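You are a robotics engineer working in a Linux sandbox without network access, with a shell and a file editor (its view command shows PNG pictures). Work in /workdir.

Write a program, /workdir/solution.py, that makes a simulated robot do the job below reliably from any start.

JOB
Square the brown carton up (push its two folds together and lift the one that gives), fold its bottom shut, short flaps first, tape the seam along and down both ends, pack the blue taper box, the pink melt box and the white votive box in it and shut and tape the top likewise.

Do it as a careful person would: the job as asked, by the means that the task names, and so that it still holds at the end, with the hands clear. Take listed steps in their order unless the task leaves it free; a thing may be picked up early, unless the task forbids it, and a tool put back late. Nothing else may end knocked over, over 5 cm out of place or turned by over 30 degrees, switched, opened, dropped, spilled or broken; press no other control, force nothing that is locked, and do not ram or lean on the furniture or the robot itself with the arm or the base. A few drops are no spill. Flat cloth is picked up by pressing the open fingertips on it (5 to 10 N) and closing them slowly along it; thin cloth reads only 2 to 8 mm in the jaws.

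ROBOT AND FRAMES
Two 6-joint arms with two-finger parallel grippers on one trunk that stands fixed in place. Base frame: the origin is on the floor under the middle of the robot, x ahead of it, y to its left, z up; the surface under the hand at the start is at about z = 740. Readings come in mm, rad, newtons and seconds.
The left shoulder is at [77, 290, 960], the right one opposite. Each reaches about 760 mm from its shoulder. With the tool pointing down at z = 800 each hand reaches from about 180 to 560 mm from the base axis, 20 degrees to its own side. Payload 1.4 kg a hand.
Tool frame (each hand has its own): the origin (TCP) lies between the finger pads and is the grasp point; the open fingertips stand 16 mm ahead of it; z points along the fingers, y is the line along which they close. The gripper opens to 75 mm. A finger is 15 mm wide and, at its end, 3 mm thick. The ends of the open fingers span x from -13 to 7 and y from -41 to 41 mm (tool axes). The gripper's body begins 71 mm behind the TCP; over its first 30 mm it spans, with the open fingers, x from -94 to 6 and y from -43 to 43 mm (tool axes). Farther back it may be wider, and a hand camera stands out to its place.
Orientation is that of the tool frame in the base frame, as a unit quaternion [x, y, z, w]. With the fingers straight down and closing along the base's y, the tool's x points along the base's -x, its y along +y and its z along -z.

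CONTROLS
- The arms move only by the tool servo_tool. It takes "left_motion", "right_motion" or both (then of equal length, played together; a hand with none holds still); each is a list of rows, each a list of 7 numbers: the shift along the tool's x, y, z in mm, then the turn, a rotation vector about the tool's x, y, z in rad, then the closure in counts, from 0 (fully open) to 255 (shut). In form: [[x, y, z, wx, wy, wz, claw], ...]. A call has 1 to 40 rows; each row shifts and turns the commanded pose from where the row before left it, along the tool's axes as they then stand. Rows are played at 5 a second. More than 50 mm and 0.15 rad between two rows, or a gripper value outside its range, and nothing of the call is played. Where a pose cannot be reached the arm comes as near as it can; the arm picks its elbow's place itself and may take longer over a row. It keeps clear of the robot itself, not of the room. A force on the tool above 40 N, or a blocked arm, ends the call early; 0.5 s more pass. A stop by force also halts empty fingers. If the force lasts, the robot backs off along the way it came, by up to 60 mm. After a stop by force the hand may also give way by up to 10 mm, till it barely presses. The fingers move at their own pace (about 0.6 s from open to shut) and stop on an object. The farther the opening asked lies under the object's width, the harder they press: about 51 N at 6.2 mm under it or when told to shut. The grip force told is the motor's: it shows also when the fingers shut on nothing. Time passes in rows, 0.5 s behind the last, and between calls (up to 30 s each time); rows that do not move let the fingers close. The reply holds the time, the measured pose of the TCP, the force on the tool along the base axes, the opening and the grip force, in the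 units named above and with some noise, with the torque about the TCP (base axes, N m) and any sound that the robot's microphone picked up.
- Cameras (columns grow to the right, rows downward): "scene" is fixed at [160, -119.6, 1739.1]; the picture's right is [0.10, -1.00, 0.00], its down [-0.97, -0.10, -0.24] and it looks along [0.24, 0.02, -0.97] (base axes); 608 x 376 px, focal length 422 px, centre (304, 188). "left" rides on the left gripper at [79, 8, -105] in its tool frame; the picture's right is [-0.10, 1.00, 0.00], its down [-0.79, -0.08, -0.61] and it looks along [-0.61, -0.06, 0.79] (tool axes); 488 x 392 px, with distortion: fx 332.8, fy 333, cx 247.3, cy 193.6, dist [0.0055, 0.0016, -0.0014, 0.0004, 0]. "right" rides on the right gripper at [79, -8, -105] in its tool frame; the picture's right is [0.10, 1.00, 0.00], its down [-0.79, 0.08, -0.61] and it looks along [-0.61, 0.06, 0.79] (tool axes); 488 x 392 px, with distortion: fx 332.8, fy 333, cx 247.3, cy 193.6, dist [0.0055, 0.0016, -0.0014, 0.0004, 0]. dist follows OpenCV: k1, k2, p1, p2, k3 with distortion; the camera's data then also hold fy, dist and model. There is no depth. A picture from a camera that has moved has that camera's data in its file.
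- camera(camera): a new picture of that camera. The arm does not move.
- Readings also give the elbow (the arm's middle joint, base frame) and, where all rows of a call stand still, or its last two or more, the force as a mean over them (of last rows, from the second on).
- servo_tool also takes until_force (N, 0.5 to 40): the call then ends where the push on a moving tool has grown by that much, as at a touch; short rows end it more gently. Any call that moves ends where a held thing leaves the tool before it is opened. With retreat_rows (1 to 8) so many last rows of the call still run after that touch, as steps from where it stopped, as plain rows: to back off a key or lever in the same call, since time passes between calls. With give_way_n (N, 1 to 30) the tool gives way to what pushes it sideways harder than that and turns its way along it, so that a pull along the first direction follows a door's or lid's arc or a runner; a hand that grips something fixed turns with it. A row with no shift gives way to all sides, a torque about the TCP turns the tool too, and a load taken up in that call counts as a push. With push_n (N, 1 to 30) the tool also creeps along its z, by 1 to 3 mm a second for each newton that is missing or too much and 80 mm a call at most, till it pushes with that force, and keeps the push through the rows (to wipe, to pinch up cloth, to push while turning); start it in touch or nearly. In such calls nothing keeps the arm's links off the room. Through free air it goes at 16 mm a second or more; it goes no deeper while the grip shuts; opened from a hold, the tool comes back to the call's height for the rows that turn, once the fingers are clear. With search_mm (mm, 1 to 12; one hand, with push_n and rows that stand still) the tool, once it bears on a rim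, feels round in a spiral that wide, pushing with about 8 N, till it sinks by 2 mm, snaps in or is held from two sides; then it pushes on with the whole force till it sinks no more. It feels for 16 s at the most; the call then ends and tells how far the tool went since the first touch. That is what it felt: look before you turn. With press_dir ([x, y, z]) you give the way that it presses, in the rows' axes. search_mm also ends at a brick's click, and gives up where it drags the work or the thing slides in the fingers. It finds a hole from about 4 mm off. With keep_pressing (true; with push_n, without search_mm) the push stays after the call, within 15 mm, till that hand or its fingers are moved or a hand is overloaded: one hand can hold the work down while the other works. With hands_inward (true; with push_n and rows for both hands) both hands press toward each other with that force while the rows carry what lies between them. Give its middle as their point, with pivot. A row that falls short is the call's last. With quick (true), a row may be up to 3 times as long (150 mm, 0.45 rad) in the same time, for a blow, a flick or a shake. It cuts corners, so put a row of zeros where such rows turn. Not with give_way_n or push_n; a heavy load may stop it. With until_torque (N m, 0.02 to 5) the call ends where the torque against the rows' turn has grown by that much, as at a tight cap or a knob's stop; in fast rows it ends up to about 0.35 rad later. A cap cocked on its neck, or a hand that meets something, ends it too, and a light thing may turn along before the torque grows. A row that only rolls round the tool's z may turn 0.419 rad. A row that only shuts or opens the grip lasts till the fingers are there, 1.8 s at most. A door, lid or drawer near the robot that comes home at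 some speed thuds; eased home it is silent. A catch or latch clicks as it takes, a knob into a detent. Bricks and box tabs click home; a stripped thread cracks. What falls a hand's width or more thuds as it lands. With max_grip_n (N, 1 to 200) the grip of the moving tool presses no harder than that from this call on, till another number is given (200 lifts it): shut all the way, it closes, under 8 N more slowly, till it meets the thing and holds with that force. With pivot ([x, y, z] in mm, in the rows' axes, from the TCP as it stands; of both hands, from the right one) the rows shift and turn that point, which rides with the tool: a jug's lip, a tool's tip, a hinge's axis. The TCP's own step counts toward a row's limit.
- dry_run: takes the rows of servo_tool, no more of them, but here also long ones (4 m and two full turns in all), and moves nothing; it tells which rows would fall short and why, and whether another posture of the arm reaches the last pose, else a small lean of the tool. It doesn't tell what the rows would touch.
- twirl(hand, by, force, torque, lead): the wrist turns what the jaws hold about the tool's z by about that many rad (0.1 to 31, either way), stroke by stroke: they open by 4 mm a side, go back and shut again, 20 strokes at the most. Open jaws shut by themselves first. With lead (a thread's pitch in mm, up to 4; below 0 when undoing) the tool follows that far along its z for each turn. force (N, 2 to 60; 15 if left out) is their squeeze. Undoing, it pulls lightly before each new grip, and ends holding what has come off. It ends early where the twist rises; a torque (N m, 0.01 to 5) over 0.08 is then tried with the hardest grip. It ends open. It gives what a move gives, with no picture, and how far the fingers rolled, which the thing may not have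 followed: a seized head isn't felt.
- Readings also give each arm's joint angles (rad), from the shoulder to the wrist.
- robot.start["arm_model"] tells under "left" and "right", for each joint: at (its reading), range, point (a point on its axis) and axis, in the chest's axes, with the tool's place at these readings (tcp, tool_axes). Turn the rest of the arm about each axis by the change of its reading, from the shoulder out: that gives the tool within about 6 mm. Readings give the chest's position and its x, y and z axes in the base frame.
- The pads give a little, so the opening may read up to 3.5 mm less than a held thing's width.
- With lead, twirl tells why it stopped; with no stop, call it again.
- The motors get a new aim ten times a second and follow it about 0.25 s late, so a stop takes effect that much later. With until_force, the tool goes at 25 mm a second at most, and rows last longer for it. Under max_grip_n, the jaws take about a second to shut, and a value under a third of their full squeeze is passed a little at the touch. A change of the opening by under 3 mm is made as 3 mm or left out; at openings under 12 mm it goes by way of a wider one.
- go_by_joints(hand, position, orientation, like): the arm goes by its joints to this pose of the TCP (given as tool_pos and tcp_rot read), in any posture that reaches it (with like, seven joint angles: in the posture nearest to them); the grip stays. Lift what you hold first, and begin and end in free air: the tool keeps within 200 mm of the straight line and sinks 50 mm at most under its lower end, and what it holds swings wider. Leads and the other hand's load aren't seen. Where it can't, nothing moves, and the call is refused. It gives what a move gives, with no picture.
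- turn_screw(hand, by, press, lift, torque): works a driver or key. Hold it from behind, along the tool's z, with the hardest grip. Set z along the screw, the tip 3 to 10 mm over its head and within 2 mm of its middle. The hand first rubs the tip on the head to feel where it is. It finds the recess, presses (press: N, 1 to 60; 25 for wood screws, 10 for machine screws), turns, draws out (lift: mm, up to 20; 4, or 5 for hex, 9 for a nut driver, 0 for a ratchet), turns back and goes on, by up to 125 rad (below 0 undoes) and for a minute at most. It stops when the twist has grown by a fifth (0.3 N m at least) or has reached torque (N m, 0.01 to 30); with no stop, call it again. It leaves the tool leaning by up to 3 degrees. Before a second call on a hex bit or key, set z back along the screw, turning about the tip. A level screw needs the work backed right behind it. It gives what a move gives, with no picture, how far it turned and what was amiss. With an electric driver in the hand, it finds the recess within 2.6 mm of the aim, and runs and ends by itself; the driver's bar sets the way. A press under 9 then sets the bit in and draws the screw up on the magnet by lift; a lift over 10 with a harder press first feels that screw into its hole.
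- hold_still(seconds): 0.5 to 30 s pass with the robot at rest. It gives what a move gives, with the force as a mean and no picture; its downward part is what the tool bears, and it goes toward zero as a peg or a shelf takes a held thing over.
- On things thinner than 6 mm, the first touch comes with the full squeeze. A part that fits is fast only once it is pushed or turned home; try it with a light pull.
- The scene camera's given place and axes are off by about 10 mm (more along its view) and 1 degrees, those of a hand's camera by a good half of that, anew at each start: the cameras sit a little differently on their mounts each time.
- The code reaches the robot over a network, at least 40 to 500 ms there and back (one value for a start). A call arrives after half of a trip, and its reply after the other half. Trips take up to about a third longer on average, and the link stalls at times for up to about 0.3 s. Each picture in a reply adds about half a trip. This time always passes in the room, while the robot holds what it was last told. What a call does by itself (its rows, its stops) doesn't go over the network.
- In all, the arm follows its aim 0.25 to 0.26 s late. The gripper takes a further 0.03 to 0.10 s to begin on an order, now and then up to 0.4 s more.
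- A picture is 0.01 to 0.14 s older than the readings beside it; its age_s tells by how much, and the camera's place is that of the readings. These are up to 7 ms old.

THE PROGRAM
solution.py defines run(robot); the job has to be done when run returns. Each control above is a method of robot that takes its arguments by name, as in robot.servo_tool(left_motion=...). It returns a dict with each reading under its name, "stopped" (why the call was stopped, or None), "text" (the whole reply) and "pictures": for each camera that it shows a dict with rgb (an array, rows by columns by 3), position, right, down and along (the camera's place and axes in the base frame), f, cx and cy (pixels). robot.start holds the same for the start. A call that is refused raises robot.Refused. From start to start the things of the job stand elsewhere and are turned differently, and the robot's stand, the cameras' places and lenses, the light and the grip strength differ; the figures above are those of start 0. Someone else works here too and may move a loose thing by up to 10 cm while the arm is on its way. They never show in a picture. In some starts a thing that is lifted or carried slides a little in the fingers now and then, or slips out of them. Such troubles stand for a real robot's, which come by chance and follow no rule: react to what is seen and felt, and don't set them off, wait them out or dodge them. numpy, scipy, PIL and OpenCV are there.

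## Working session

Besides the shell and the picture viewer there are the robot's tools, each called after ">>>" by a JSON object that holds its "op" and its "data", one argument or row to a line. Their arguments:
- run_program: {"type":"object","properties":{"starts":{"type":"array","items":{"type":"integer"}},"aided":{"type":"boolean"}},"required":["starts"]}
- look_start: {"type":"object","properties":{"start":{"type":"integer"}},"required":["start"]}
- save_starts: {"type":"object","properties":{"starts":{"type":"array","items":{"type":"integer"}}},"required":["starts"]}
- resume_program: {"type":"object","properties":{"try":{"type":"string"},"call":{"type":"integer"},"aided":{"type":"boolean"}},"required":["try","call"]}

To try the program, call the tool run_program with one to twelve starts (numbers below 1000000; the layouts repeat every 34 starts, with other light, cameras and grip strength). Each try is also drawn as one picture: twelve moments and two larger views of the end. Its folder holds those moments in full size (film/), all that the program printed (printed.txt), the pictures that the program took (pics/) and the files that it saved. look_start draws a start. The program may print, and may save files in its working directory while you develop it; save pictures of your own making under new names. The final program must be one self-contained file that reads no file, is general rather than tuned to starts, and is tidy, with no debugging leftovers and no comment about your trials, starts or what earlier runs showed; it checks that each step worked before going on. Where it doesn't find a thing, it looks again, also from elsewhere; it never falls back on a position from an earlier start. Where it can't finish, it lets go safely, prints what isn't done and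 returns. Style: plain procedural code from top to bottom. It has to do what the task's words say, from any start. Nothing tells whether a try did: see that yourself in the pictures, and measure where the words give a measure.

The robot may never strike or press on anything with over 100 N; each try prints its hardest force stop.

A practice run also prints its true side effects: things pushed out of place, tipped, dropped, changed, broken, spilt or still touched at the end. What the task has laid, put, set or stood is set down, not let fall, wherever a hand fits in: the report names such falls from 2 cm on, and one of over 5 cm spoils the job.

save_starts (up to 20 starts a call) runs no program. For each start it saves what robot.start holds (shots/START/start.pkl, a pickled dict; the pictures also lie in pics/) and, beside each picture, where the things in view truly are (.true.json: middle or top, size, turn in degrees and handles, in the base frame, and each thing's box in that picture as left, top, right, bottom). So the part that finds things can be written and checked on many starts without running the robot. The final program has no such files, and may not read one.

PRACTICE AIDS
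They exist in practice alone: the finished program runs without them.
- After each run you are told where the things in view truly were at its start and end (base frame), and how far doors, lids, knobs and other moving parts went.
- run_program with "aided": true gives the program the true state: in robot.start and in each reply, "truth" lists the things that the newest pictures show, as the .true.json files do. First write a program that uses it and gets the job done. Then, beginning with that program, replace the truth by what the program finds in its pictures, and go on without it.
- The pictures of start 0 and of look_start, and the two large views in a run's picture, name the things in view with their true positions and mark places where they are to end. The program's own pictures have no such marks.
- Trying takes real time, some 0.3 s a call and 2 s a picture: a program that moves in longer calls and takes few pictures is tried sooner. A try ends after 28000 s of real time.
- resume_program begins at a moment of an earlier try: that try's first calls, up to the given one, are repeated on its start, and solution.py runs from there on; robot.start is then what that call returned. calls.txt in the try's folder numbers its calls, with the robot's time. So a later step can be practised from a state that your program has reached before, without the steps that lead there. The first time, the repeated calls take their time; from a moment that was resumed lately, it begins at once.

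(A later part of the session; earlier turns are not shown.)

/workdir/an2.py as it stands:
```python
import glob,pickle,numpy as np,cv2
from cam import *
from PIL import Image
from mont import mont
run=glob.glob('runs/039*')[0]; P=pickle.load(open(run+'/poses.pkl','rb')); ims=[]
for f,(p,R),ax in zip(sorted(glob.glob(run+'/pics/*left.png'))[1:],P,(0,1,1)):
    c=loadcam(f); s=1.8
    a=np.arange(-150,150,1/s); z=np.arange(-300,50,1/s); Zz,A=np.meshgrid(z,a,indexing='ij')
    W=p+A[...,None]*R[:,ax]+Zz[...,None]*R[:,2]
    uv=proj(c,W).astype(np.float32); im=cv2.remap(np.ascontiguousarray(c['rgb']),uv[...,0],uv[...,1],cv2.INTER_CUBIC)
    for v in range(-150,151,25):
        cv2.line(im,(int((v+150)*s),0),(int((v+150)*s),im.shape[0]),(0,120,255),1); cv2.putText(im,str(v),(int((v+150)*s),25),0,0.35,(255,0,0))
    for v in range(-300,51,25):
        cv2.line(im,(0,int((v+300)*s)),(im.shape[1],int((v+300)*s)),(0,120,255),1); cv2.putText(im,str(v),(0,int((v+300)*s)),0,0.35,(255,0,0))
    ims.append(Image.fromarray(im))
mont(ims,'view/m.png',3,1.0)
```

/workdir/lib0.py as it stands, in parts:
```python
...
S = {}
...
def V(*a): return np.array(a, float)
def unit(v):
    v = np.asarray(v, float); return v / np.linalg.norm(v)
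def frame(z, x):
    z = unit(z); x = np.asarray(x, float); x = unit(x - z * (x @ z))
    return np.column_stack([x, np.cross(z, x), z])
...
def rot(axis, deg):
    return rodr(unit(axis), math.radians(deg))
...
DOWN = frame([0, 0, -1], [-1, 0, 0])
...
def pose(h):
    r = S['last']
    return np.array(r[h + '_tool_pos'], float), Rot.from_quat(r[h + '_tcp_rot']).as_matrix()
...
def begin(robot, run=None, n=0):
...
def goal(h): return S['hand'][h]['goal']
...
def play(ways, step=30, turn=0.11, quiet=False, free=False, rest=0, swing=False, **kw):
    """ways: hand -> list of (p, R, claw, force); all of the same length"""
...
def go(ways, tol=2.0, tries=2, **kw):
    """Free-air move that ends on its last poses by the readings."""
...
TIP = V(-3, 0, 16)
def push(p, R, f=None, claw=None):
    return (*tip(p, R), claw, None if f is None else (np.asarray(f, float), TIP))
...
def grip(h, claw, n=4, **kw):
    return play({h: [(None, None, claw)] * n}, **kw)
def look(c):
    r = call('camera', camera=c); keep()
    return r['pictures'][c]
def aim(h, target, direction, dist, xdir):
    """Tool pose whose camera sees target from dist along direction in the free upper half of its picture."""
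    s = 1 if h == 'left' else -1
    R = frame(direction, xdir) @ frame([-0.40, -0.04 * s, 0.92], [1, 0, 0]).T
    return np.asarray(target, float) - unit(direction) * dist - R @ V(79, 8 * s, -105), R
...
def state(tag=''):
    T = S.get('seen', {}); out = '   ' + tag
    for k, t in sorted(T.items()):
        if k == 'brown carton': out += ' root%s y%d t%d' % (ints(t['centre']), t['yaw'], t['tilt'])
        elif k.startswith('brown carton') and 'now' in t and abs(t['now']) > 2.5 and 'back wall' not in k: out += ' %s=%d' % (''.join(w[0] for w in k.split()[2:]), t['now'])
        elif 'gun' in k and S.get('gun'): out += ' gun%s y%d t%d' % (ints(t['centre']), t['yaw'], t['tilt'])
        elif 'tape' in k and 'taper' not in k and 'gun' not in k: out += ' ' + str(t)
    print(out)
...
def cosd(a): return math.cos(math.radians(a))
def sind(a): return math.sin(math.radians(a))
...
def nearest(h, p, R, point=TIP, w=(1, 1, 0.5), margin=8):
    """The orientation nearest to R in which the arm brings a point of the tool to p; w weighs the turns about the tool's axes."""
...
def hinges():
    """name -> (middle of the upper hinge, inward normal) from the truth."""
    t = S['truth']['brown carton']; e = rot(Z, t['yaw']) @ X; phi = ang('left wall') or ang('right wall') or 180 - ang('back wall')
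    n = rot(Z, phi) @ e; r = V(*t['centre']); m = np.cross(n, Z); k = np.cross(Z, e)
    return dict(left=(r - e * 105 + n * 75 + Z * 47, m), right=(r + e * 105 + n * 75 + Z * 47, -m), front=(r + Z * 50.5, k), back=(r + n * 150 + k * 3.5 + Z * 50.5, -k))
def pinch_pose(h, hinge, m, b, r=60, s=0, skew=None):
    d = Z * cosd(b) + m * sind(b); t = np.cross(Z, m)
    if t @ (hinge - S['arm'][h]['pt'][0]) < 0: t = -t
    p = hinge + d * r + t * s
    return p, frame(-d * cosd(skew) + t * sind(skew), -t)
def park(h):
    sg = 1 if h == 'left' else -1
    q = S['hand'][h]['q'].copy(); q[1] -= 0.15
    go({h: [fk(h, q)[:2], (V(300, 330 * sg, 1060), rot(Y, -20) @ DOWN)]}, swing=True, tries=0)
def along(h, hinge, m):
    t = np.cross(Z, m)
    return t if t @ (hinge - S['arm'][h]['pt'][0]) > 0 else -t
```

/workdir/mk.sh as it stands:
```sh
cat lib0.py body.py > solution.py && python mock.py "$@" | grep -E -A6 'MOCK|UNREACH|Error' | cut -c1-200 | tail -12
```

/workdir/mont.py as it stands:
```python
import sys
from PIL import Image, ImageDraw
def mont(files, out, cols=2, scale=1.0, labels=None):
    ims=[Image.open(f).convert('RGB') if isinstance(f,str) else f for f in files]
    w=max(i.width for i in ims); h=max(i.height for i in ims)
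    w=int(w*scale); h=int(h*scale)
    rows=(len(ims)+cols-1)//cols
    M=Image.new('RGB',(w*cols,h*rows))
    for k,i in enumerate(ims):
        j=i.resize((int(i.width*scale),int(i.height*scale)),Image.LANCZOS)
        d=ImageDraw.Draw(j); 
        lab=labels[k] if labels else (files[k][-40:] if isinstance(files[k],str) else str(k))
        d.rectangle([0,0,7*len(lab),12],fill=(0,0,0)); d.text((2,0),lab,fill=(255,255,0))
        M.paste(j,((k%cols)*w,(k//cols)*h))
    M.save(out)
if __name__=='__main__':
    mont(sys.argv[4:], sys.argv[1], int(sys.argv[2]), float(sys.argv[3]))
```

View /workdir/view/m.png

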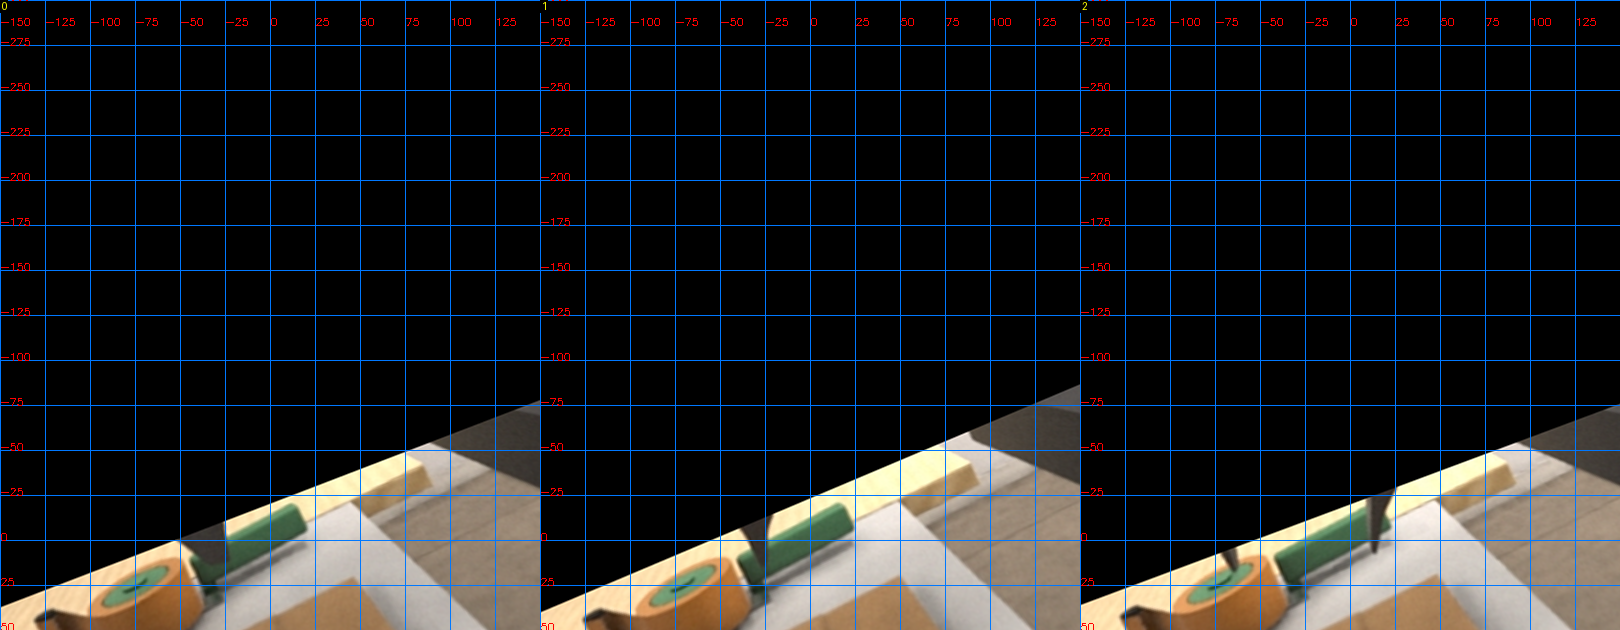

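```bash
cd /workdir && cat > body.py <<'EOF'
def run(robot):
    begin(robot)
    c = V(400, -90, 930); d = unit(V(0.25, -0.85, -0.45))
    q, Q = aim('left', c, d, 400, V(0, 0, -1)); go({'left': [(q, Q, 0)], 'right': [(V(330, -200, 950), DOWN, 255)]}, swing=True, tries=0)
    z = np.cross(d, np.cross(V(0.5, 0.3, -1), d)); R = frame(z, -np.cross(d, z) * np.sign(np.cross(d, z)[0])); p = c + R @ V(20, 0, 90)
    out = []
    for RR, claw in ((R, 255), (R @ rot(Z, 90), 255), (R @ rot(Z, 90), 0)):
        go({'right': [(p, RR, claw)]}, swing=True); look('left'); out.append(pose('right'))
    pickle.dump(out, open('poses.pkl', 'wb'))
EOF
sh mk.sh 18 || true; sed -i 's/R @ rot(Z, 90)/R @ rot(Z, -90)/g' body.py && sh mk.sh 18
```

```text
MOCK OK, time 11
MOCK OK, time 11
```

>>> {"op": "run_program", "data": {
  "starts": [18],
  "aided": true
}}

```text
start 18: the program ran to its end; ended at 16 s after 9 calls; force stops 0; side effects: none; picture: runs/040_start18/film.png
truly, at the start (base frame, mm): brown carton middle [428.0, -55.0, 742.0], turned -90.0 degrees; blue taper box middle [398.0, 200.0, 753.0], turned 2.0 degrees; brown carton inside top [383.0, -55.0, 818.0], turned -90.0 degrees; pink melt box middle [396.0, 118.0, 757.0], turned 5.0 degrees; white votive box middle [628.0, 174.0, 760.0], turned -110.0 degrees; purple wax rosette middle [398.0, 336.0, 766.0], turned 132.0 degrees; teal wax rosette middle [458.0, 336.0, 766.0], turned -154.0 degrees; brown carton front bottom flap middle [339.0, -55.0, 742.0], turned to 0.0 degrees (shut 90.0, open 0.0); brown carton left bottom flap middle [343.0, -25.0, 748.0], turned to 0.0 degrees (shut 90.0, open 0.0); pink wax bloom middle [398.0, 394.0, 766.0], turned 95.0 degrees; brown carton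 back bottom flap middle [339.0, -205.0, 751.0], turned to 0.0 degrees (shut 90.0, open 0.0); plant board middle [458.0, 365.0, 750.0], turned -90.0 degrees; tall wax cactus middle [518.0, 365.0, 782.0], turned -117.0 degrees; brown carton left wall middle [428.0, -25.0, 748.0], turned to 2.0 degrees (shut 90.0, open 0.0); brown carton back wall middle [428.0, -205.0, 751.0], turned to 178.0 degrees (shut 90.0, open 0.0); brown carton left top flap middle [513.0, -25.0, 748.0], turned to 0.0 degrees (shut 90.0, open 0.0)
truly, at the end (base frame, mm): blue taper box middle [398.0, 200.0, 753.0], turned 2.0 degrees; brown carton inside top [383.0, -55.0, 818.0], turned -90.0 degrees; pink melt box middle [396.0, 118.0, 757.0], turned 5.0 degrees; white votive box middle [628.0, 174.0, 760.0], turned -110.0 degrees; brown carton left wall middle [428.0, -25.0, 748.0], turned to 2.0 degrees (shut 90.0, open 0.0); brown carton left bottom flap middle [343.0, -25.0, 748.0], turned to 0.0 degrees (shut 90.0, open 0.0); brown carton front bottom flap middle [339.0, -55.0, 742.0], turned to 0.0 degrees (shut 90.0, open 0.0); brown carton left top flap middle [513.0, -25.0, 748.0], turned to 0.0 degrees (shut 90.0, open 0.0); brown carton front top flap middle [517.0, -55.0, 742.0], turned to 0.0 degrees (shut 90.0, open 0.0); brown carton back wall middle [428.0, -205.0, 751.0], turned to 178.0 degrees (shut 90.0, open 0.0); brown carton back bottom flap middle [339.0, -205.0, 751.0], turned to 0.0 degrees (shut 90.0, open 0.0); brown carton back top flap middle [517.0, -205.0, 751.0], turned to 0.0 degrees (shut 90.0, open 0.0); purple wax rosette middle [398.0, 336.0, 766.0], turned 132.0 degrees; teal wax rosette middle [458.0, 336.0, 766.0], turned -154.0 degrees; green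 tape gun middle [462.0, -443.0, 769.0], turned 6.0 degrees; carton leaflet middle [817.0, -130.0, 873.0], turned -90.0 degrees
truly, parts that move: brown carton front bottom flap turns from 90 (shut) to 0 (open) degrees: 0 at the start, 0 to 0 on the way, 0 at the end; brown carton left bottom flap turns from 90 (shut) to 0 (open) degrees: 0 at the start, 0 to 0 on the way, 0 at the end; brown carton back bottom flap turns from 90 (shut) to 0 (open) degrees: 0 at the start, 0 to 0 on the way, 0 at the end; brown carton left wall turns from 90 (shut) to 0 (open) degrees: 2 at the start, 2 to 2 on the way, 2 at the end; brown carton back wall turns from 90 (shut) to 0 (open) degrees: 178 at the start, 178 to 178 on the way, 178 at the end; brown carton left top flap turns from 90 (shut) to 0 (open) degrees: 0 at the start, 0 to 0 on the way, 0 at the end; brown carton back top flap turns from 90 (shut) to 0 (open) degrees: 0 at the start, 0 to 0 on the way, 0 at the end; brown carton front top flap turns from 90 (shut) to 0 (open) degrees: 0 at the start, 0 to 0 on the way, 0 at the end
```

```bash
cd /workdir && sed -i 's/039/040/' an2.py && python an2.py
```

```text
(no output)
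```

View /workdir/view/m.png

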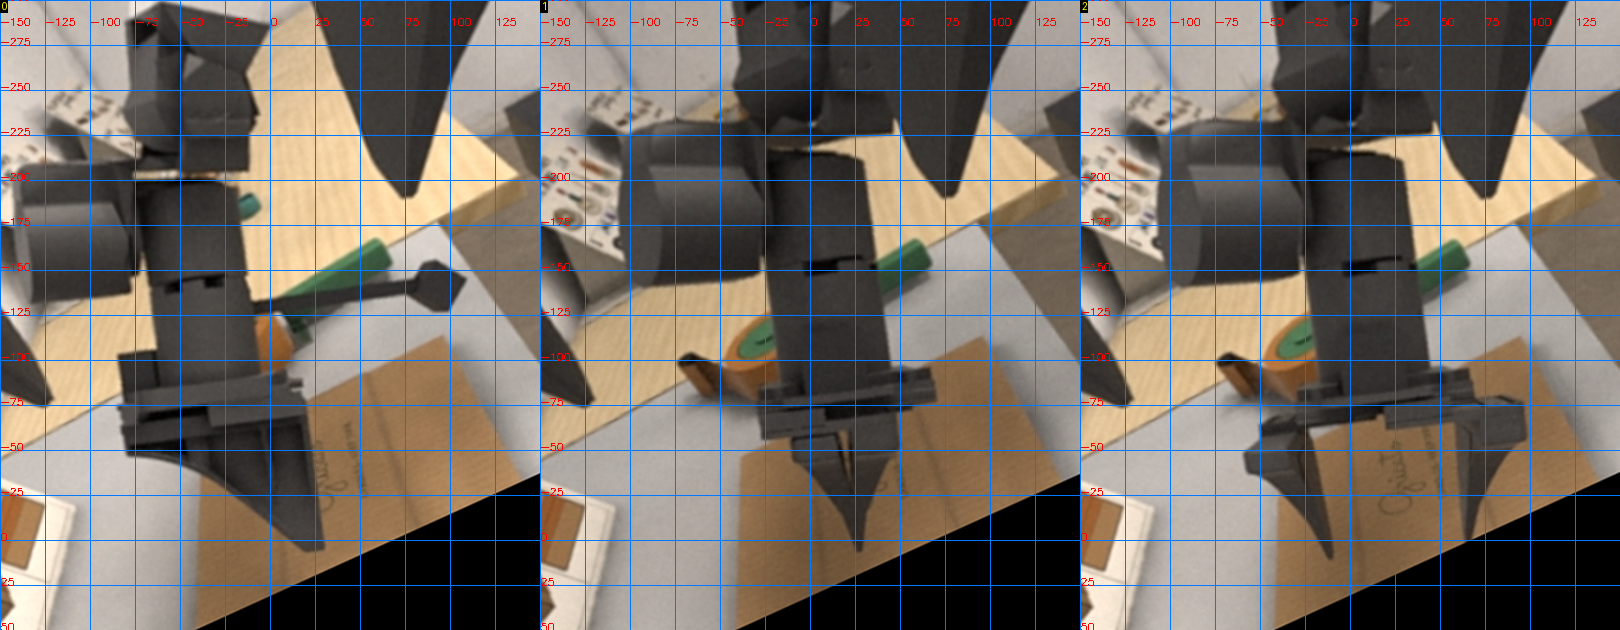

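```bash
cd /workdir
cat > body.py <<'EOF'
def spot(c, ang):
    e = rot(Z, ang) @ X; n = np.cross(Z, e)
    return dict(right=(c + e * 105 - Z * 3.5, -e), left=(c - e * 105 - Z * 3.5, e), front=(c - n * 75, n), back=(c + n * 75, -n))
def rake(name, N, HOLD, steps, s=0, roll=0.5):
    h = 'right'; hinge, m = N[name]; t = np.cross(Z, m)
    def at(d, z, tilt, fi=0, fd=0):
        p = hinge + m * d + Z * z + t * s
        return push(p, nearest(h, p, frame(-Z * cosd(tilt) + m * sind(tilt), -m), w=(0.4, 1, 1), margin=8), m * fi - Z * fd, 255)
    def held(d, z, tilt, fi=0, fd=0): return (*HOLD, None, (-m * fi, V(0, 0, 0)))
    go({h: [at(steps[0][0] + 25, 105, 15)]}, swing=True, tries=0); go({h: [at(*steps[0])]}, tries=1, swing=True); state(name)
    for st in steps[1:]:
        r = play({h: [at(*st)], 'left': [held(*st)]}, step=8, rest=1, free=True); state(str(st))
        if r['stopped']: break
    play({h: [at(52, 10, 5, 0, 2)], 'left': [held(0, 0, 0)]}, step=12, free=True, quiet=True); go({h: [at(45, 50, 10), at(30, 105, 15)], 'left': [HOLD, HOLD]}, tries=0); state('free')
def run(robot):
    begin(robot, '023_start18', 38); S['lenient'] = 1
    state(); park('right')
    hinge, m = hinges()['front']; SK, SS = 35, -40
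    P = lambda hinge, m, b, r=55: pinch_pose('left', hinge, m, b, r, SS, SK)
    go({'left': [(*P(hinge, m, 0, 112), 100)]}, swing=True, tries=1); go({'left': [P(hinge, m, 0)]}, tries=1); grip('left', 255); state('held')
    N = spot(V(450, -40, 916.5), 135); HOLD = P(*N['front'], 0)
    go({'left': [HOLD]}, step=10); look('scene'); state('nominal'); print(N['front'][0])
    short = [(-45, 45, 15), (-10, 45, 15, 3, 1), (15, 44, 15, 4, 3), (35, 38, 12, 3, 4), (50, 24, 8, 2, 5), (58, 2, 5, 0, 5), (56, -22, 0, -2, 5), (47, -40, 0, -4, 5), (36, -51, 0, -5, 4)]
    rake('left', N, HOLD, short); look('scene')
    rake('right', N, HOLD, short); look('scene')
    rake('back', N, HOLD, [(-45, 45, 20), (-10, 45, 20, 4, 2), (15, 44, 22, 5, 3), (35, 38, 25, 5, 5), (50, 24, 30, 3, 7), (60, 6, 30, 0, 9), (60, 3, 30, 0, 9)], s=-30); park('right'); look('scene')
EOF
sh mk.sh 023 38
```

```text
MOCK OK, time 83
```

>>> {"op": "resume_program", "data": {
  "try": "runs/023_start18",
  "call": 38,
  "aided": true
}}

```text
start 18: the program ran to its end; ended at 175 s after 45 calls; force stops 0; side effects: carton front bottom is still touched; picture: runs/041_start18/film.png
truly, at the start (base frame, mm): brown carton middle [428.0, -55.0, 742.0], turned -90.0 degrees; blue taper box middle [398.0, 200.0, 753.0], turned 2.0 degrees; brown carton inside top [383.0, -55.0, 818.0], turned -90.0 degrees; pink melt box middle [396.0, 118.0, 757.0], turned 5.0 degrees; white votive box middle [628.0, 174.0, 760.0], turned -110.0 degrees; purple wax rosette middle [398.0, 336.0, 766.0], turned 132.0 degrees; teal wax rosette middle [458.0, 336.0, 766.0], turned -154.0 degrees; brown carton front bottom flap middle [339.0, -55.0, 742.0], turned to 0.0 degrees (shut 90.0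, open 0.0); brown carton left bottom flap middle [343.0, -25.0, 748.0], turned to 0.0 degrees (shut 90.0, open 0.0); pink wax bloom middle [398.0, 394.0, 766.0], turned 95.0 degrees; brown carton back bottom flap middle [339.0, -205.0, 751.0], turned to 0.0 degrees (shut 90.0, open 0.0); plant board middle [458.0, 365.0, 750.0], turned -90.0 degrees; tall wax cactus middle [518.0, 365.0, 782.0], turned -117.0 degrees; brown carton left wall middle [428.0, -25.0, 748.0], turned to 2.0 degrees (shut 90.0, open 0.0); brown carton back wall middle [428.0, -205.0, 751.0], turned to 178.0 degrees (shut 90.0, open 0.0); brown carton left top flap middle [513.0, -25.0, 748.0], turned to 0.0 degrees (shut 90.0, open 0.0)
truly, at the end (base frame, mm): brown carton middle [499.0, 8.0, 870.0], turned 130.0 degrees; blue taper box middle [398.0, 200.0, 753.0], turned 2.0 degrees; brown carton inside top [440.0, -42.0, 913.0], turned 130.0 degrees; pink melt box middle [393.0, 141.0, 757.0], turned -3.0 degrees; white votive box middle [628.0, 174.0, 760.0], turned -110.0 degrees; brown carton front bottom flap middle [496.0, 6.0, 959.0], turned to 2.7 degrees (shut 90.0, open 0.0); brown carton left bottom flap middle [489.0, -82.0, 953.0], turned to -0.6 degrees (shut 90.0, open 0.0); brown carton right bottom flap middle [353.0, 82.0, 953.0], turned to -0.0 degrees (shut 90.0, open 0.0); brown carton back bottom flap middle [341.0, -10.0, 955.0], turned to -8.0 degrees (shut 90.0, open 0.0); brown carton left wall middle [491.0, -80.0, 869.0], turned to 53.6 degrees (shut 90.0, open 0.0); brown carton right wall middle [355.0, 83.0, 868.0], turned to 53.6 degrees (shut 90.0, open 0.0); brown carton back wall middle [347.0, -5.0, 867.0], turned to 126.4 degrees (shut 90.0, open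 0.0); brown carton front top flap middle [501.0, 9.0, 781.0], turned to 0.2 degrees (shut 90.0, open 0.0); brown carton left top flap middle [493.0, -79.0, 784.0], turned to 0.0 degrees (shut 90.0, open 0.0); brown carton right top flap middle [357.0, 84.0, 783.0], turned to 0.8 degrees (shut 90.0, open 0.0); brown carton back top flap middle [349.0, -3.0, 778.0], turned to 1.4 degrees (shut 90.0, open 0.0)
truly, parts that move: brown carton front bottom flap turns from 90 (shut) to 0 (open) degrees: 0 at the start, -1.1 to 4.3 on the way, 2.7 at the end; brown carton left bottom flap turns from 90 (shut) to 0 (open) degrees: 0 at the start, -1.4 to 1.9 on the way, -0.6 at the end; brown carton back bottom flap turns from 90 (shut) to 0 (open) degrees: 0 at the start, -21.7 to 1.5 on the way, -8 at the end; brown carton left wall turns from 90 (shut) to 0 (open) degrees: 2 at the start, 2 to 135 on the way, 53.6 at the end; brown carton back wall turns from 90 (shut) to 0 (open) degrees: 178 at the start, 45 to 178 on the way, 126.4 at the end; brown carton left top flap turns from 90 (shut) to 0 (open) degrees: 0 at the start, 0 to 0 on the way, 0 at the end; brown carton back top flap turns from 90 (shut) to 0 (open) degrees: 0 at the start, -2.4 to 1.8 on the way, 1.4 at the end; brown carton front top flap turns from 90 (shut) to 0 (open) degrees: 0 at the start, 0 to 4.9 on the way, 0.2 at the end
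,972) e(0,5,0) r(1,0,0) F(0,0,-1) w2 stops so far: 1 | stopped in row 1 (left hand): the arm was blocked (forearm on the other arm); the commanded pose is now the measured one
   (56, -22, 0, -2, 5) root(506,22,869) y133 t91 bbf=-6 fbf=3 lw=50 rw=50
#69 R (409,0,939) e(-29,-15,78) r(-2,-12,50) F(-5,-4,-2) w0 L (475,41,972) e(0,4,0) r(1,0,0) F(1,0,-1) w2 right hand out of reach, approached as far as the arm can: row 1 (row 1: the arm would meet the other arm; short by 7.0 mm and 0.07 rad) | stops so far: 1
#70 R (389,15,1032) e(-9,-29,-16) r(-10,2,47) F(-4,-4,-3) w0 L (475,41,972) e(0,5,0) r(0,0,0) F(1,0,1) w2 right hand out of reach, approached as far as the arm can: row 1 (row 1: the arm would meet the other arm; short by 9.0 mm and 0.122 rad) | stops so far: 1
   free root(506,22,869) y133 t91 bbf=-6 fbf=3 lw=50 rw=50
#72 R (399,-133,1036) e(5,1,-20) r(-2,3,-1) F(6,3,3) w0 stops so far: 1
#73 R (380,-152,976) e(0,0,0) r(0,0,0) F(4,3,1) w0 stops so far: 1
   back root(506,24,868) y133 t91 bbf=-8 fbf=4 lw=54
#74 R (405,-127,976) e(7,11,8) r(2,-3,1) F(-5,-4,-3) w0 L (475,41,972) e(-12,-12,0) r(-2,2,-3) F(-1,2,0) w2 stops so far: 1
   (-10, 45, 20, 4, 2) root(492,1,869) y130 t91 bbf=-8 lw=59
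#75 R (423,-110,974) e(3,1,2) r(1,-1,0) F(-5,-4,0) w0 L (475,41,972) e(-7,-5,-1) r(-1,2,0) F(-2,1,-1) w2 stops so far: 1
   (15, 44, 22, 5, 3) root(495,8,868) y132 t91 bbf=-8 lw=58
#76 R (436,-96,968) e(8,0,-4) r(0,-1,0) F(-5,-3,0) w0 L (475,41,972) e(-2,1,-1) r(0,1,0) F(-2,2,-2) w2 stops so far: 1
   (35, 38, 25, 5, 5) root(501,16,868) y133 t91 bbf=-8 fbf=3 lw=55
#77 R (446,-86,953) e(-19,-14,-21) r(-4,5,-1) F(6,0,2) w0 L (475,41,972) e(0,4,-1) r(1,0,0) F(-1,1,-1) w2 stops so far: 1
   (50, 24, 30, 3, 7) root(503,18,868) y133 t91 bbf=-8 fbf=3 lw=50
#78 R (453,-79,935) e(-21,-17,-5) r(-3,5,-1) F(-5,-5,2) w0 L (475,41,972) e(3,8,0) r(1,0,1) F(-1,0,0) w2 stops so far: 1
   (60, 6, 30, 0, 9) root(506,23,868) y133 t91 bbf=-8 fbf=3 lw=50
#79 R (453,-79,932) e(-11,-3,-4) r(-1,3,0) F(-5,-4,3) w0 L (475,41,972) e(5,9,0) r(2,-1,2) F(2,1,0) w2 stops so far: 1
   (60, 3, 30, 0, 9) root(513,28,870) y135 t92 bbf=-8 fbf=4 lw=45
#80 R (451,-80,942) e(19,13,25) r(4,-6,1) F(-7,-7,-3) w0 L (475,41,972) e(10,11,1) r(1,-2,2) F(-1,3,0) w2 stops so far: 1
#81 R (433,-98,1036) e(-1,-1,1) r(-1,0,0) F(3,3,3) w0 L (475,41,972) e(-5,-7,1) r(0,0,-3) F(-1,1,-1) w2 stops so far: 1
   free root(499,8,870) y130 t91 bbf=-8 fbf=2 lw=53
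#82 R (300,-330,1060) e(1,4,-5) r(1,1,1) F(3,0,3) w0 stops so far: 1
```

```bash
cd /workdir && head -42 runs/041_start18/printed.txt | cut -c1-190
```

```text
    root(520,-31,866) y130 t90 bbf=-5 lw=83
#44 L (494,0,972) e(1,0,-1) r(0,0,0) F(2,-2,0) w2 
   held root(522,-30,867) y128 t90 bbf=-5 fbf=4 lw=84 rw=84
   nominal root(502,12,869) y132 t91 bbf=-5 fbf=3 lw=87 rw=87
[503.   13.  916.5]
   left root(502,13,869) y132 t91 bbf=-5 fbf=3 lw=87 rw=87
#50 R (532,-129,972) e(-7,7,-18) r(0,3,0) F(11,1,4) w0 L (475,41,972) e(3,-3,3) r(-1,-1,0) F(5,-3,1) w2 
   (-10, 45, 15, 3, 1) root(507,10,871) y132 t91 bbf=-5 fbf=3 lw=72 rw=72
#51 R (515,-111,971) e(-11,0,-11) r(0,4,0) F(8,0,2) w0 L (475,41,972) e(3,-2,3) r(-1,-1,0) F(3,-3,1) w2 
   (15, 44, 15, 4, 3) root(507,10,872) y132 t91 bbf=-5 fbf=3 lw=62 rw=62
#52 R (501,-96,966) e(1,-3,-5) r(-1,0,0) F(10,1,4) w0 L (475,41,972) e(0,1,1) r(0,0,0) F(2,-2,0) w2 
   (35, 38, 12, 3, 4) root(504,15,870) y132 t91 bbf=-5 fbf=3 lw=54 rw=54
#53 R (491,-84,952) e(13,-15,9) r(-1,-3,-2) F(3,-4,6) w0 L (475,41,972) e(-2,2,-1) r(0,1,1) F(2,1,1) w2 
   (50, 24, 8, 2, 5) root(502,18,868) y134 t91 bbf=-5 fbf=3 lw=54 rw=54
#54 R (486,-77,931) e(20,-22,32) r(0,-6,-2) F(-1,-8,7) w0 L (475,41,972) e(-1,3,-1) r(0,1,1) F(0,1,-1) w2 right hand out of reach, approached as far as the arm can: row 6 (row 6: the arm wou
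   (58, 2, 5, 0, 5) root(502,21,867) y134 t90 bbf=-5 fbf=3 lw=55 rw=55
#55 R (487,-77,907) e(16,-17,56) r(6,-5,-2) F(0,-7,7) w0 L (475,41,972) e(-2,3,-1) r(0,1,0) F(-3,3,-2) w2 right hand out of reach, approached as far as the arm can: row 1 (row 1: the arm wou
   (56, -22, 0, -2, 5) root(502,20,867) y133 t90 bbf=-5 fbf=3 lw=51 rw=51
#56 R (493,-83,889) e(10,-11,74) r(6,-5,-2) F(-3,-6,7) w0 L (475,41,972) e(-2,4,-1) r(0,1,0) F(-2,4,-2) w2 right hand out of reach, approached as far as the arm can: row 1 (row 1: the arm wo
   (47, -40, 0, -4, 5) root(502,21,867) y133 t90 bbf=-5 fbf=3 lw=51 rw=51
#57 R (501,-91,878) e(2,-3,85) r(6,-5,-2) F(0,-7,7) w0 L (475,41,972) e(-2,4,-1) r(0,1,0) F(-2,2,-2) w2 right hand out of reach, approached as far as the arm can: row 1 (row 1: the arm would
   (36, -51, 0, -5, 4) root(502,21,867) y133 t90 bbf=-5 fbf=3 lw=51 rw=51
#58 R (490,-82,939) e(13,-13,24) r(-1,-5,-2) F(-2,-7,6) w0 L (475,41,972) e(-2,4,-1) r(0,1,0) F(-1,2,-2) w2 left hand out of reach, approached as far as the arm can: row 1 (row 1: the arm wo
   free root(501,18,867) y132 t91 bbf=-5 fbf=3 lw=48 rw=48
#61 R (354,50,1032) e(27,-88,-22) r(-14,5,73) F(5,1,2) w0 right hand out of reach, approached as far as the arm can: row 17 (row 17: the arm would meet the other arm; short by 8.0 mm and 0.1
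#62 R (337,69,973) e(43,-107,37) r(-7,4,74) F(5,2,3) w0 right hand out of reach, approached as far as the arm can: row 1 (row 1: the arm would meet the other arm; short by 19.0 mm and 0.122 
   right root(506,24,869) y133 t91 bbf=-6 fbf=3 lw=49 rw=49
#63 R (362,45,973) e(17,-59,44) r(-4,-1,52) F(6,3,3) w0 L (475,41,972) e(0,4,0) r(1,0,0) F(-1,2,-1) w2 right hand out of reach, approached as far as the arm can: row 5 (row 5: the arm would 
   (-10, 45, 15, 3, 1) root(505,22,869) y133 t91 bbf=-6 fbf=3 lw=49 rw=49
#64 R (380,27,972) e(-1,-42,45) r(-3,-1,51) F(6,3,3) w0 L (475,41,972) e(0,4,0) r(1,0,0) F(-1,2,-1) w2 right hand out of reach, approached as far as the arm can: row 1 (row 1: the arm would 
   (15, 44, 15, 4, 3) root(506,22,869) y133 t91 bbf=-6 fbf=3 lw=50 rw=50
#65 R (395,13,966) e(-16,-27,51) r(-3,-5,52) F(5,4,3) w0 L (475,41,972) e(0,4,0) r(1,0,0) F(-1,2,-1) w2 right hand out of reach, approached as far as the arm can: row 1 (row 1: the arm would
   (35, 38, 12, 3, 4) root(506,22,869) y133 t91 bbf=-6 fbf=3 lw=50 rw=50
#66 R (407,2,952) e(-28,-16,65) r(-3,-9,52) F(6,3,3) w0 L (475,41,972) e(0,4,0) r(1,0,0) F(-1,2,-2) w2 right hand out of reach, approached as far as the arm can: row 1 (row 1: the arm would 
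   (50, 24, 8, 2, 5) root(506,22,869) y133 t91 bbf=-6 fbf=3 lw=50 rw=50
#67 R (413,-4,931) e(-34,-10,86) r(-2,-13,52) F(6,3,4) w0 L (475,41,972) e(0,4,0) r(1,0,0) F(0,2,0) w2 right hand out of reach, approached as far as the arm can: row 1 (row 1: the arm would 
   (58, 2, 5, 0, 5) root(506,22,869) y133 t91 bbf=-6 fbf=3 lw=50 rw=50
#68 R (413,-3,907) e(-34,-12,110) r(-2,-18,52) F(-1,0,0) w0 L (475,41,972) e(0,5,0) r(1,0,0) F(0,0,-1) w2 stops so far: 1 | stopped in row 1 (left hand): the arm was blocked (forearm on the 
   (56, -22, 0, -2, 5) root(506,22,869) y133 t91 bbf=-6 fbf=3 lw=50 rw=50
#69 R (409,0,939) e(-29,-15,78) r(-2,-12,50) F(-5,-4,-2) w0 L (475,41,972) e(0,4,0) r(1,0,0) F(1,0,-1) w2 right hand out of reach, approached as far as the arm can: row 1 (row 1: the arm wou
#70 R (389,15,1032) e(-9,-29,-16) r(-10,2,47) F(-4,-4,-3) w0 L (475,41,972) e(0,5,0) r(0,0,0) F(1,0,1) w2 right hand out of reach, approached as far as the arm can: row 1 (row 1: the arm wou
   free root(506,22,869) y133 t91 bbf=-6 fbf=3 lw=50 rw=50
```

```bash
cd /workdir
cat > body.py <<'EOF'
CUP = V(-43, 0, -24)
def cup(h, name, over=False, s=0):
    hinge, m = hinges()[name]; t = along(h, hinge, m)
    def at(d, z, tilt, fi=0, fd=0, point=CUP):
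        p = hinge + m * d + Z * z + t * s
        R = nearest(h, p, frame(-Z * cosd(tilt) - m * sind(tilt), -m), point=point, w=(1, 1, 1), margin=8)
        return p - R @ point, R, 255, (m * fi - Z * fd, point)
    go({h: [at(-10, 115, 32)]}, swing=True, tries=0); go({h: [at(-10, 84, 32)]}, tries=1); state(name); print(goal(h)[1][:, 2] * 100, goal(h)[1][:, 0] * 100)
    steps = [(-2, 74, 32, 1, 4), (18, 70, 32, 2, 7), (38, 59, 32, 2, 7), (55, 44, 32, 1, 7), (67, 27, 32, 1, 7), (73, 12, 32, 0, 7)]
    if over: steps += [(48, 2, 20, 0, 5, TIP), (54, -20, 15, -1, 5, TIP), (46, -40, 15, -2, 5, TIP), (36, -53, 15, -2, 5, TIP)]
    for st in steps:
        r = play({h: [at(*st)]}, step=8, rest=1, free=True); state(str(st[:3]))
        if r['stopped']: break
    if over: play({h: [at(55, -15, 15, 0, 3, TIP), at(52, 15, 15, 0, 0, TIP)]}, step=12, free=True, quiet=True); go({h: [at(45, 100, 20, 0, 0, TIP)]}, tries=0)
    else: play({h: [at(62, 50, 32, 0, 0)]}, step=12, free=True, quiet=True); go({h: [at(55, 110, 32)]}, tries=0)
    state('free')
def run(robot):
    begin(robot, '023_start18', 38); S['lenient'] = 1
    state(); park('left')
    cup('right', 'right', True, 15); cup('right', 'left', True, 15); park('right'); look('scene')
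    cup('left', 'front', s=-35); cup('left', 'back', s=-35); park('left'); look('scene')
EOF
sh mk.sh 023 38
```

```text
MOCK OK, time 104
```

>>> {"op": "resume_program", "data": {
  "try": "runs/023_start18",
  "call": 38,
  "aided": true
}}

```text
start 18: the program ran to its end; ended at 216 s after 56 calls; force stops 0; side effects: none; picture: runs/042_start18/film.png
truly, at the start (base frame, mm): brown carton middle [428.0, -55.0, 742.0], turned -90.0 degrees; blue taper box middle [398.0, 200.0, 753.0], turned 2.0 degrees; brown carton inside top [383.0, -55.0, 818.0], turned -90.0 degrees; pink melt box middle [396.0, 118.0, 757.0], turned 5.0 degrees; white votive box middle [628.0, 174.0, 760.0], turned -110.0 degrees; purple wax rosette middle [398.0, 336.0, 766.0], turned 132.0 degrees; teal wax rosette middle [458.0, 336.0, 766.0], turned -154.0 degrees; brown carton front bottom flap middle [339.0, -55.0, 742.0], turned to 0.0 degrees (shut 90.0, open 0.0); brown carton left bottom flap middle [343.0, -25.0, 748.0], turned to 0.0 degrees (shut 90.0, open 0.0); pink wax bloom middle [398.0, 394.0, 766.0], turned 95.0 degrees; brown carton back bottom flap middle [339.0, -205.0, 751.0], turned to 0.0 degrees (shut 90.0, open 0.0); plant board middle [458.0, 365.0, 750.0], turned -90.0 degrees; tall wax cactus middle [518.0, 365.0, 782.0], turned -117.0 degrees; brown carton left wall middle [428.0, -25.0, 748.0], turned to 2.0 degrees (shut 90.0, open 0.0); brown carton back wall middle [428.0, -205.0, 751.0], turned to 178.0 degrees (shut 90.0, open 0.0); brown carton left top flap middle [513.0, -25.0, 748.0], turned to 0.0 degrees (shut 90.0, open 0.0)
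truly, at the end (base frame, mm): brown carton middle [324.0, -128.0, 745.0], turned -173.0 degrees; blue taper box middle [398.0, 200.0, 753.0], turned 2.0 degrees; pink melt box middle [391.0, 136.0, 757.0], turned 3.0 degrees; white votive box middle [628.0, 174.0, 760.0], turned -110.0 degrees; brown carton back top flap middle [329.0, -210.0, 897.0], turned to 7.6 degrees (shut 90.0, open 0.0); brown carton back wall middle [318.0, -122.0, 898.0], turned to 91.9 degrees (shut 90.0, open 0.0); brown carton right top flap middle [225.0, -222.0, 825.0], turned to 0.0 degrees (shut 90.0, open 0.0); brown carton left top flap middle [437.0, -197.0, 826.0], turned to 0.2 degrees (shut 90.0, open 0.0); purple wax rosette middle [398.0, 336.0, 766.0], turned 132.0 degrees; pink wax bloom middle [398.0, 394.0, 766.0], turned 95.0 degrees; brown carton right wall middle [215.0, -138.0, 822.0], turned to 88.1 degrees (shut 90.0, open 0.0); teal wax rosette middle [458.0, 336.0, 766.0], turned -154.0 degrees; brown carton front top flap middle [334.0, -217.0, 744.0], turned to -6.7 degrees (shut 90.0, open 0.0); brown carton back bottom flap middle [308.0, -34.0, 899.0], turned to -7.4 degrees (shut 90.0, open 0.0); brown carton left wall middle [427.0, -113.0, 822.0], turned to 88.1 degrees (shut 90.0, open 0.0); plant board middle [458.0, 365.0, 750.0], turned -90.0 degrees
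truly, parts that move: brown carton front bottom flap turns from 90 (shut) to 0 (open) degrees: 0 at the start, -12.7 to 2.8 on the way, 0 at the end; brown carton left bottom flap turns from 90 (shut) to 0 (open) degrees: 0 at the start, -1.3 to 81.4 on the way, 44.5 at the end; brown carton back bottom flap turns from 90 (shut) to 0 (open) degrees: 0 at the start, -8.7 to 0 on the way, -7.4 at the end; brown carton left wall turns from 90 (shut) to 0 (open) degrees: 2 at the start, 2 to 89 on the way, 88.1 at the end; brown carton back wall turns from 90 (shut) to 0 (open) degrees: 178 at the start, 91 to 178 on the way, 91.9 at the end; brown carton left top flap turns from 90 (shut) to 0 (open) degrees: 0 at the start, 0 to 0.2 on the way, 0.2 at the end; brown carton right bottom flap turns from 90 (shut) to 0 (open) degrees: -0 at the start, -0.1 to 142.5 on the way, 79 at the end; brown carton back top flap turns from 90 (shut) to 0 (open) degrees: 0 at the start, -6.6 to 19.7 on the way, 7.6 at the end
4 lw=87 rbf=79 rw=87
#77 L (440,69,978) e(6,6,14) r(1,-2,0) F(3,2,12) w0 
   (38, 59, 32) root(438,13,866) y134 t90 bbf=-8 btf=7 ftf=-4 lbf=44 lw=87 rbf=79 rw=87
#78 L (428,57,963) e(10,11,28) r(2,-4,0) F(2,7,18) w0 
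   (55, 44, 32) root(431,6,865) y133 t90 bbf=-8 btf=13 ftf=-11 lbf=44 lw=88 rbf=79 rw=88
#79 L (420,48,946) e(8,10,39) r(3,-5,0) F(2,8,26) w0 
   (67, 27, 32) root(423,-2,863) y133 t90 bbf=-8 btf=19 fbf=2 ftf=-19 lbf=44 lw=89 rbf=79 rw=89
#80 L (415,44,931) e(18,17,65) r(5,-9,0) F(1,2,5) w0 stops so far: 1 | stopped in row 9 (left hand): the arm was blocked (hand on something outside); the commanded pose is now the measured one
   (73, 12, 32) root(426,0,865) y133 t91 bbf=-8 btf=16 fbf=2 ftf=-11 lbf=44 lw=88 rbf=79 rw=88
#81 L (423,52,969) e(7,7,23) r(1,-3,0) F(-2,7,6) w0 stops so far: 1
#82 L (430,55,1029) e(-6,-6,-36) r(-1,6,1) F(3,-4,0) w0 stops so far: 1
   free root(417,-8,866) y135 t90 bbf=-8 btf=8 ftf=-7 lbf=44 lw=88 rbf=79 rw=88
#83 L (239,-130,1035) e(-8,6,1) r(1,1,0) F(1,0,-2) w0 stops so far: 1
#84 L (238,-130,1003) e(4,-6,0) r(-1,-1,0) F(-1,0,3) w0 stops so far: 1
   back root(276,-111,866) y-180 t90 bbf=-8 btf=8 ftf=-7 lbf=44 lw=87 rbf=79 rw=87
[-37.5 -37.5 -84.8] [-60. -60.  53.]
#85 L (244,-124,993) e(0,-5,10) r(-2,0,0) F(3,-5,10) w0 stops so far: 1
   (-2, 74, 32) root(276,-109,866) y-180 t89 bbf=-8 btf=7 ftf=-7 lbf=44 lw=87 rbf=79 rw=87
#86 L (258,-110,989) e(-13,7,11) r(1,4,1) F(-3,-2,16) w0 stops so far: 1
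   (18, 70, 32) root(276,-97,866) y-180 t83 bbf=-8 btf=7 ftf=-8 lbf=44 lw=87 rbf=79 rw=87
#87 L (272,-96,978) e(-5,4,11) r(0,2,0) F(-7,3,16) w0 stops so far: 1
   (38, 59, 32) root(298,-112,864) y-180 t76 bbf=-8 btf=7 fbf=-12 ftf=-24 lbf=44 lw=86 rbf=79 rw=86
#88 L (284,-84,963) e(28,9,-53) r(6,-7,0) F(-1,-1,2) w0 stops so far: 1
   (55, 44, 32) root(326,-124,796) y-179 t21 bbf=-8 btf=7 ftf=-7 lbf=44 lw=86 rbf=79 rw=86
#89 L (293,-75,946) e(3,4,-12) r(2,0,0) F(5,-4,0) w0 stops so far: 1
   (67, 27, 32) root(323,-121,802) y-176 t24 bbf=-8 btf=7 ftf=-7 lbf=44 lw=86 rbf=79 rw=86
#90 L (297,-71,931) e(-4,-3,0) r(0,1,0) F(5,-5,0) w0 stops so far: 1
   (73, 12, 32) root(322,-121,801) y-176 t24 bbf=-8 btf=7 ftf=-7 lbf=44 lw=86 rbf=79 rw=86
#91 L (289,-79,969) e(5,0,25) r(-3,-2,0) F(1,0,-3) w0 stops so far: 1
#92 L (286,-85,1029) e(0,-1,4) r(-1,0,0) F(0,1,-3) w0 stops so far: 1
   free root(322,-126,813) y-176 t30 bbf=-8 btf=7 ftf=-7 lbf=44 lw=86 rbf=79 rw=86
#93 L (300,330,1060) e(-3,-3,-5) r(-2,1,0) F(3,-1,3) w0 stops so far: 1
```

```bash
cd /workdir && head -48 runs/042_start18/printed.txt | cut -c1-150
```

```text
    root(520,-31,866) y130 t90 bbf=-5 lw=83
   right root(520,-31,866) y130 t90 bbf=-5 lw=83 rw=83
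[-25.2  47.5 -84.3] [-46.6  70.4  53.6]
#43 R (375,60,990) e(0,0,3) r(0,-1,0) F(0,2,4) w0 
   (-2, 74, 32) root(520,-31,866) y130 t90 bbf=-5 lw=83 rbf=4 rw=83
#44 R (386,43,986) e(5,-6,-2) r(0,0,-1) F(2,0,11) w0 
   (18, 70, 32) root(520,-31,866) y130 t90 bbf=-5 lw=83 rbf=27 rw=83
#45 R (397,26,974) e(1,-3,-2) r(-1,-1,0) F(-7,-4,4) w0 
   (38, 59, 32) root(520,-31,866) y130 t90 bbf=-5 lw=83 rbf=40 rw=83
#46 R (406,12,959) e(1,0,-8) r(-1,0,0) F(0,-2,6) w0 
   (55, 44, 32) root(520,-31,866) y130 t90 bbf=-7 lw=83 rbf=61 rw=83
#47 R (412,2,942) e(-4,5,1) r(0,0,0) F(-9,-2,2) w0 
   (67, 27, 32) root(519,-31,866) y129 t90 bbf=-8 lw=84 rbf=69 rw=84
#48 R (415,-3,927) e(-4,7,7) r(2,0,1) F(0,1,6) w0 
   (73, 12, 32) root(518,-32,866) y129 t90 bbf=-8 lw=85 rbf=76 rw=85
#49 R (430,-26,931) e(-6,9,8) r(4,3,-1) F(-2,2,4) w0 
   (48, 2, 20) root(523,-42,866) y129 t90 bbf=-8 lw=86 rbf=77 rw=86
#50 R (433,-30,909) e(-1,1,4) r(1,0,0) F(4,2,9) w0 
   (54, -20, 15) root(527,-52,866) y128 t90 bbf=-8 lw=87 rbf=118 rw=87
#51 R (428,-23,889) e(8,-12,-10) r(-3,-2,0) F(1,-1,3) w0 
   (46, -40, 15) root(527,-52,866) y128 t90 bbf=-8 lw=87 rbf=141 rw=87
#52 R (423,-15,876) e(13,-6,-2) r(-1,-3,-1) F(6,0,4) w0 the right forearm leant on something, up to 6 N
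   (36, -53, 15) root(522,-39,866) y128 t90 bbf=-8 lw=85 rbf=142 rw=85
#53 R (431,-28,944) e(-2,1,-4) r(0,2,0) F(3,1,-1) w0 the right forearm leant on something, up to 5 N
   free root(505,-19,866) y130 t90 bbf=-8 lw=87 rbf=98 rw=87
   left root(516,-36,866) y135 t90 bbf=-8 lw=87 rbf=80 rw=87
[ 34.6 -41.  -84.4] [ 51.2 -67.1  53.7]
#58 R (556,-176,990) e(3,-3,10) r(-2,-2,0) F(4,3,12) w0 
   (-2, 74, 32) root(516,-36,867) y135 t90 bbf=-8 lw=87 rbf=80 rw=87
#59 R (544,-160,986) e(-7,5,2) r(0,1,1) F(2,2,13) w0 
   (18, 70, 32) root(517,-37,868) y135 t90 bbf=-8 lbf=27 lw=87 rbf=80 rw=87
#60 R (532,-145,974) e(-11,5,-31) r(3,6,0) F(-1,-1,5) w0 
   (38, 59, 32) root(515,-36,866) y135 t90 bbf=-8 lbf=66 lw=87 rbf=79 rw=87
#61 R (521,-131,959) e(1,-5,-13) r(-1,1,-1) F(7,5,4) w0 
   (55, 44, 32) root(515,-32,866) y135 t90 bbf=-8 lbf=69 lw=87 rbf=79 rw=87
#62 R (514,-122,942) e(3,-1,1) r(0,-1,0) F(7,5,4) w0 
   (67, 27, 32) root(510,-20,866) y136 t90 bbf=-8 lbf=72 lw=87 rbf=79 rw=87
#63 R (510,-117,927) e(5,-5,13) r(0,-2,-1) F(6,4,7) w0 
   (73, 12, 32) root(510,-20,866) y136 t90 bbf=-8 lbf=74 lw=87 rbf=79 rw=87
#64 R (494,-96,931) e(4,0,11) r(1,-2,0) F(-5,-6,2) w0 
   (48, 2, 20) root(485,11,866) y136 t90 bbf=-8 lbf=62 lw=86 rbf=79 rw=86
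#65 R (491,-92,909) e(8,-6,23) r(-3,-4,0) F(1,2,15) w0 
   (54, -20, 15) root(477,21,866) y137 t90 bbf=-8 lbf=64 lw=86 rbf=79 rw=86
#66 R (496,-98,889) e(20,-13,38) r(-2,-7,-1) F(2,-1,22) w0 
   (46, -40, 15) root(493,9,880) y136 t90 bbf=-8 ftf=3 lbf=75 lw=87 rbf=79 rw=87
#67 R (502,-106,876) e(24,-7,40) r(-2,-9,-1) F(2,-4,27) w0 
   (36, -53, 15) root(505,7,885) y136 t90 bbf=-8 btf=-6 ftf=8 lbf=81 lw=87 rbf=79 rw=87
   free root(457,36,866) y135 t90 bbf=-8 lbf=44 lw=86 rbf=79 rw=86
```

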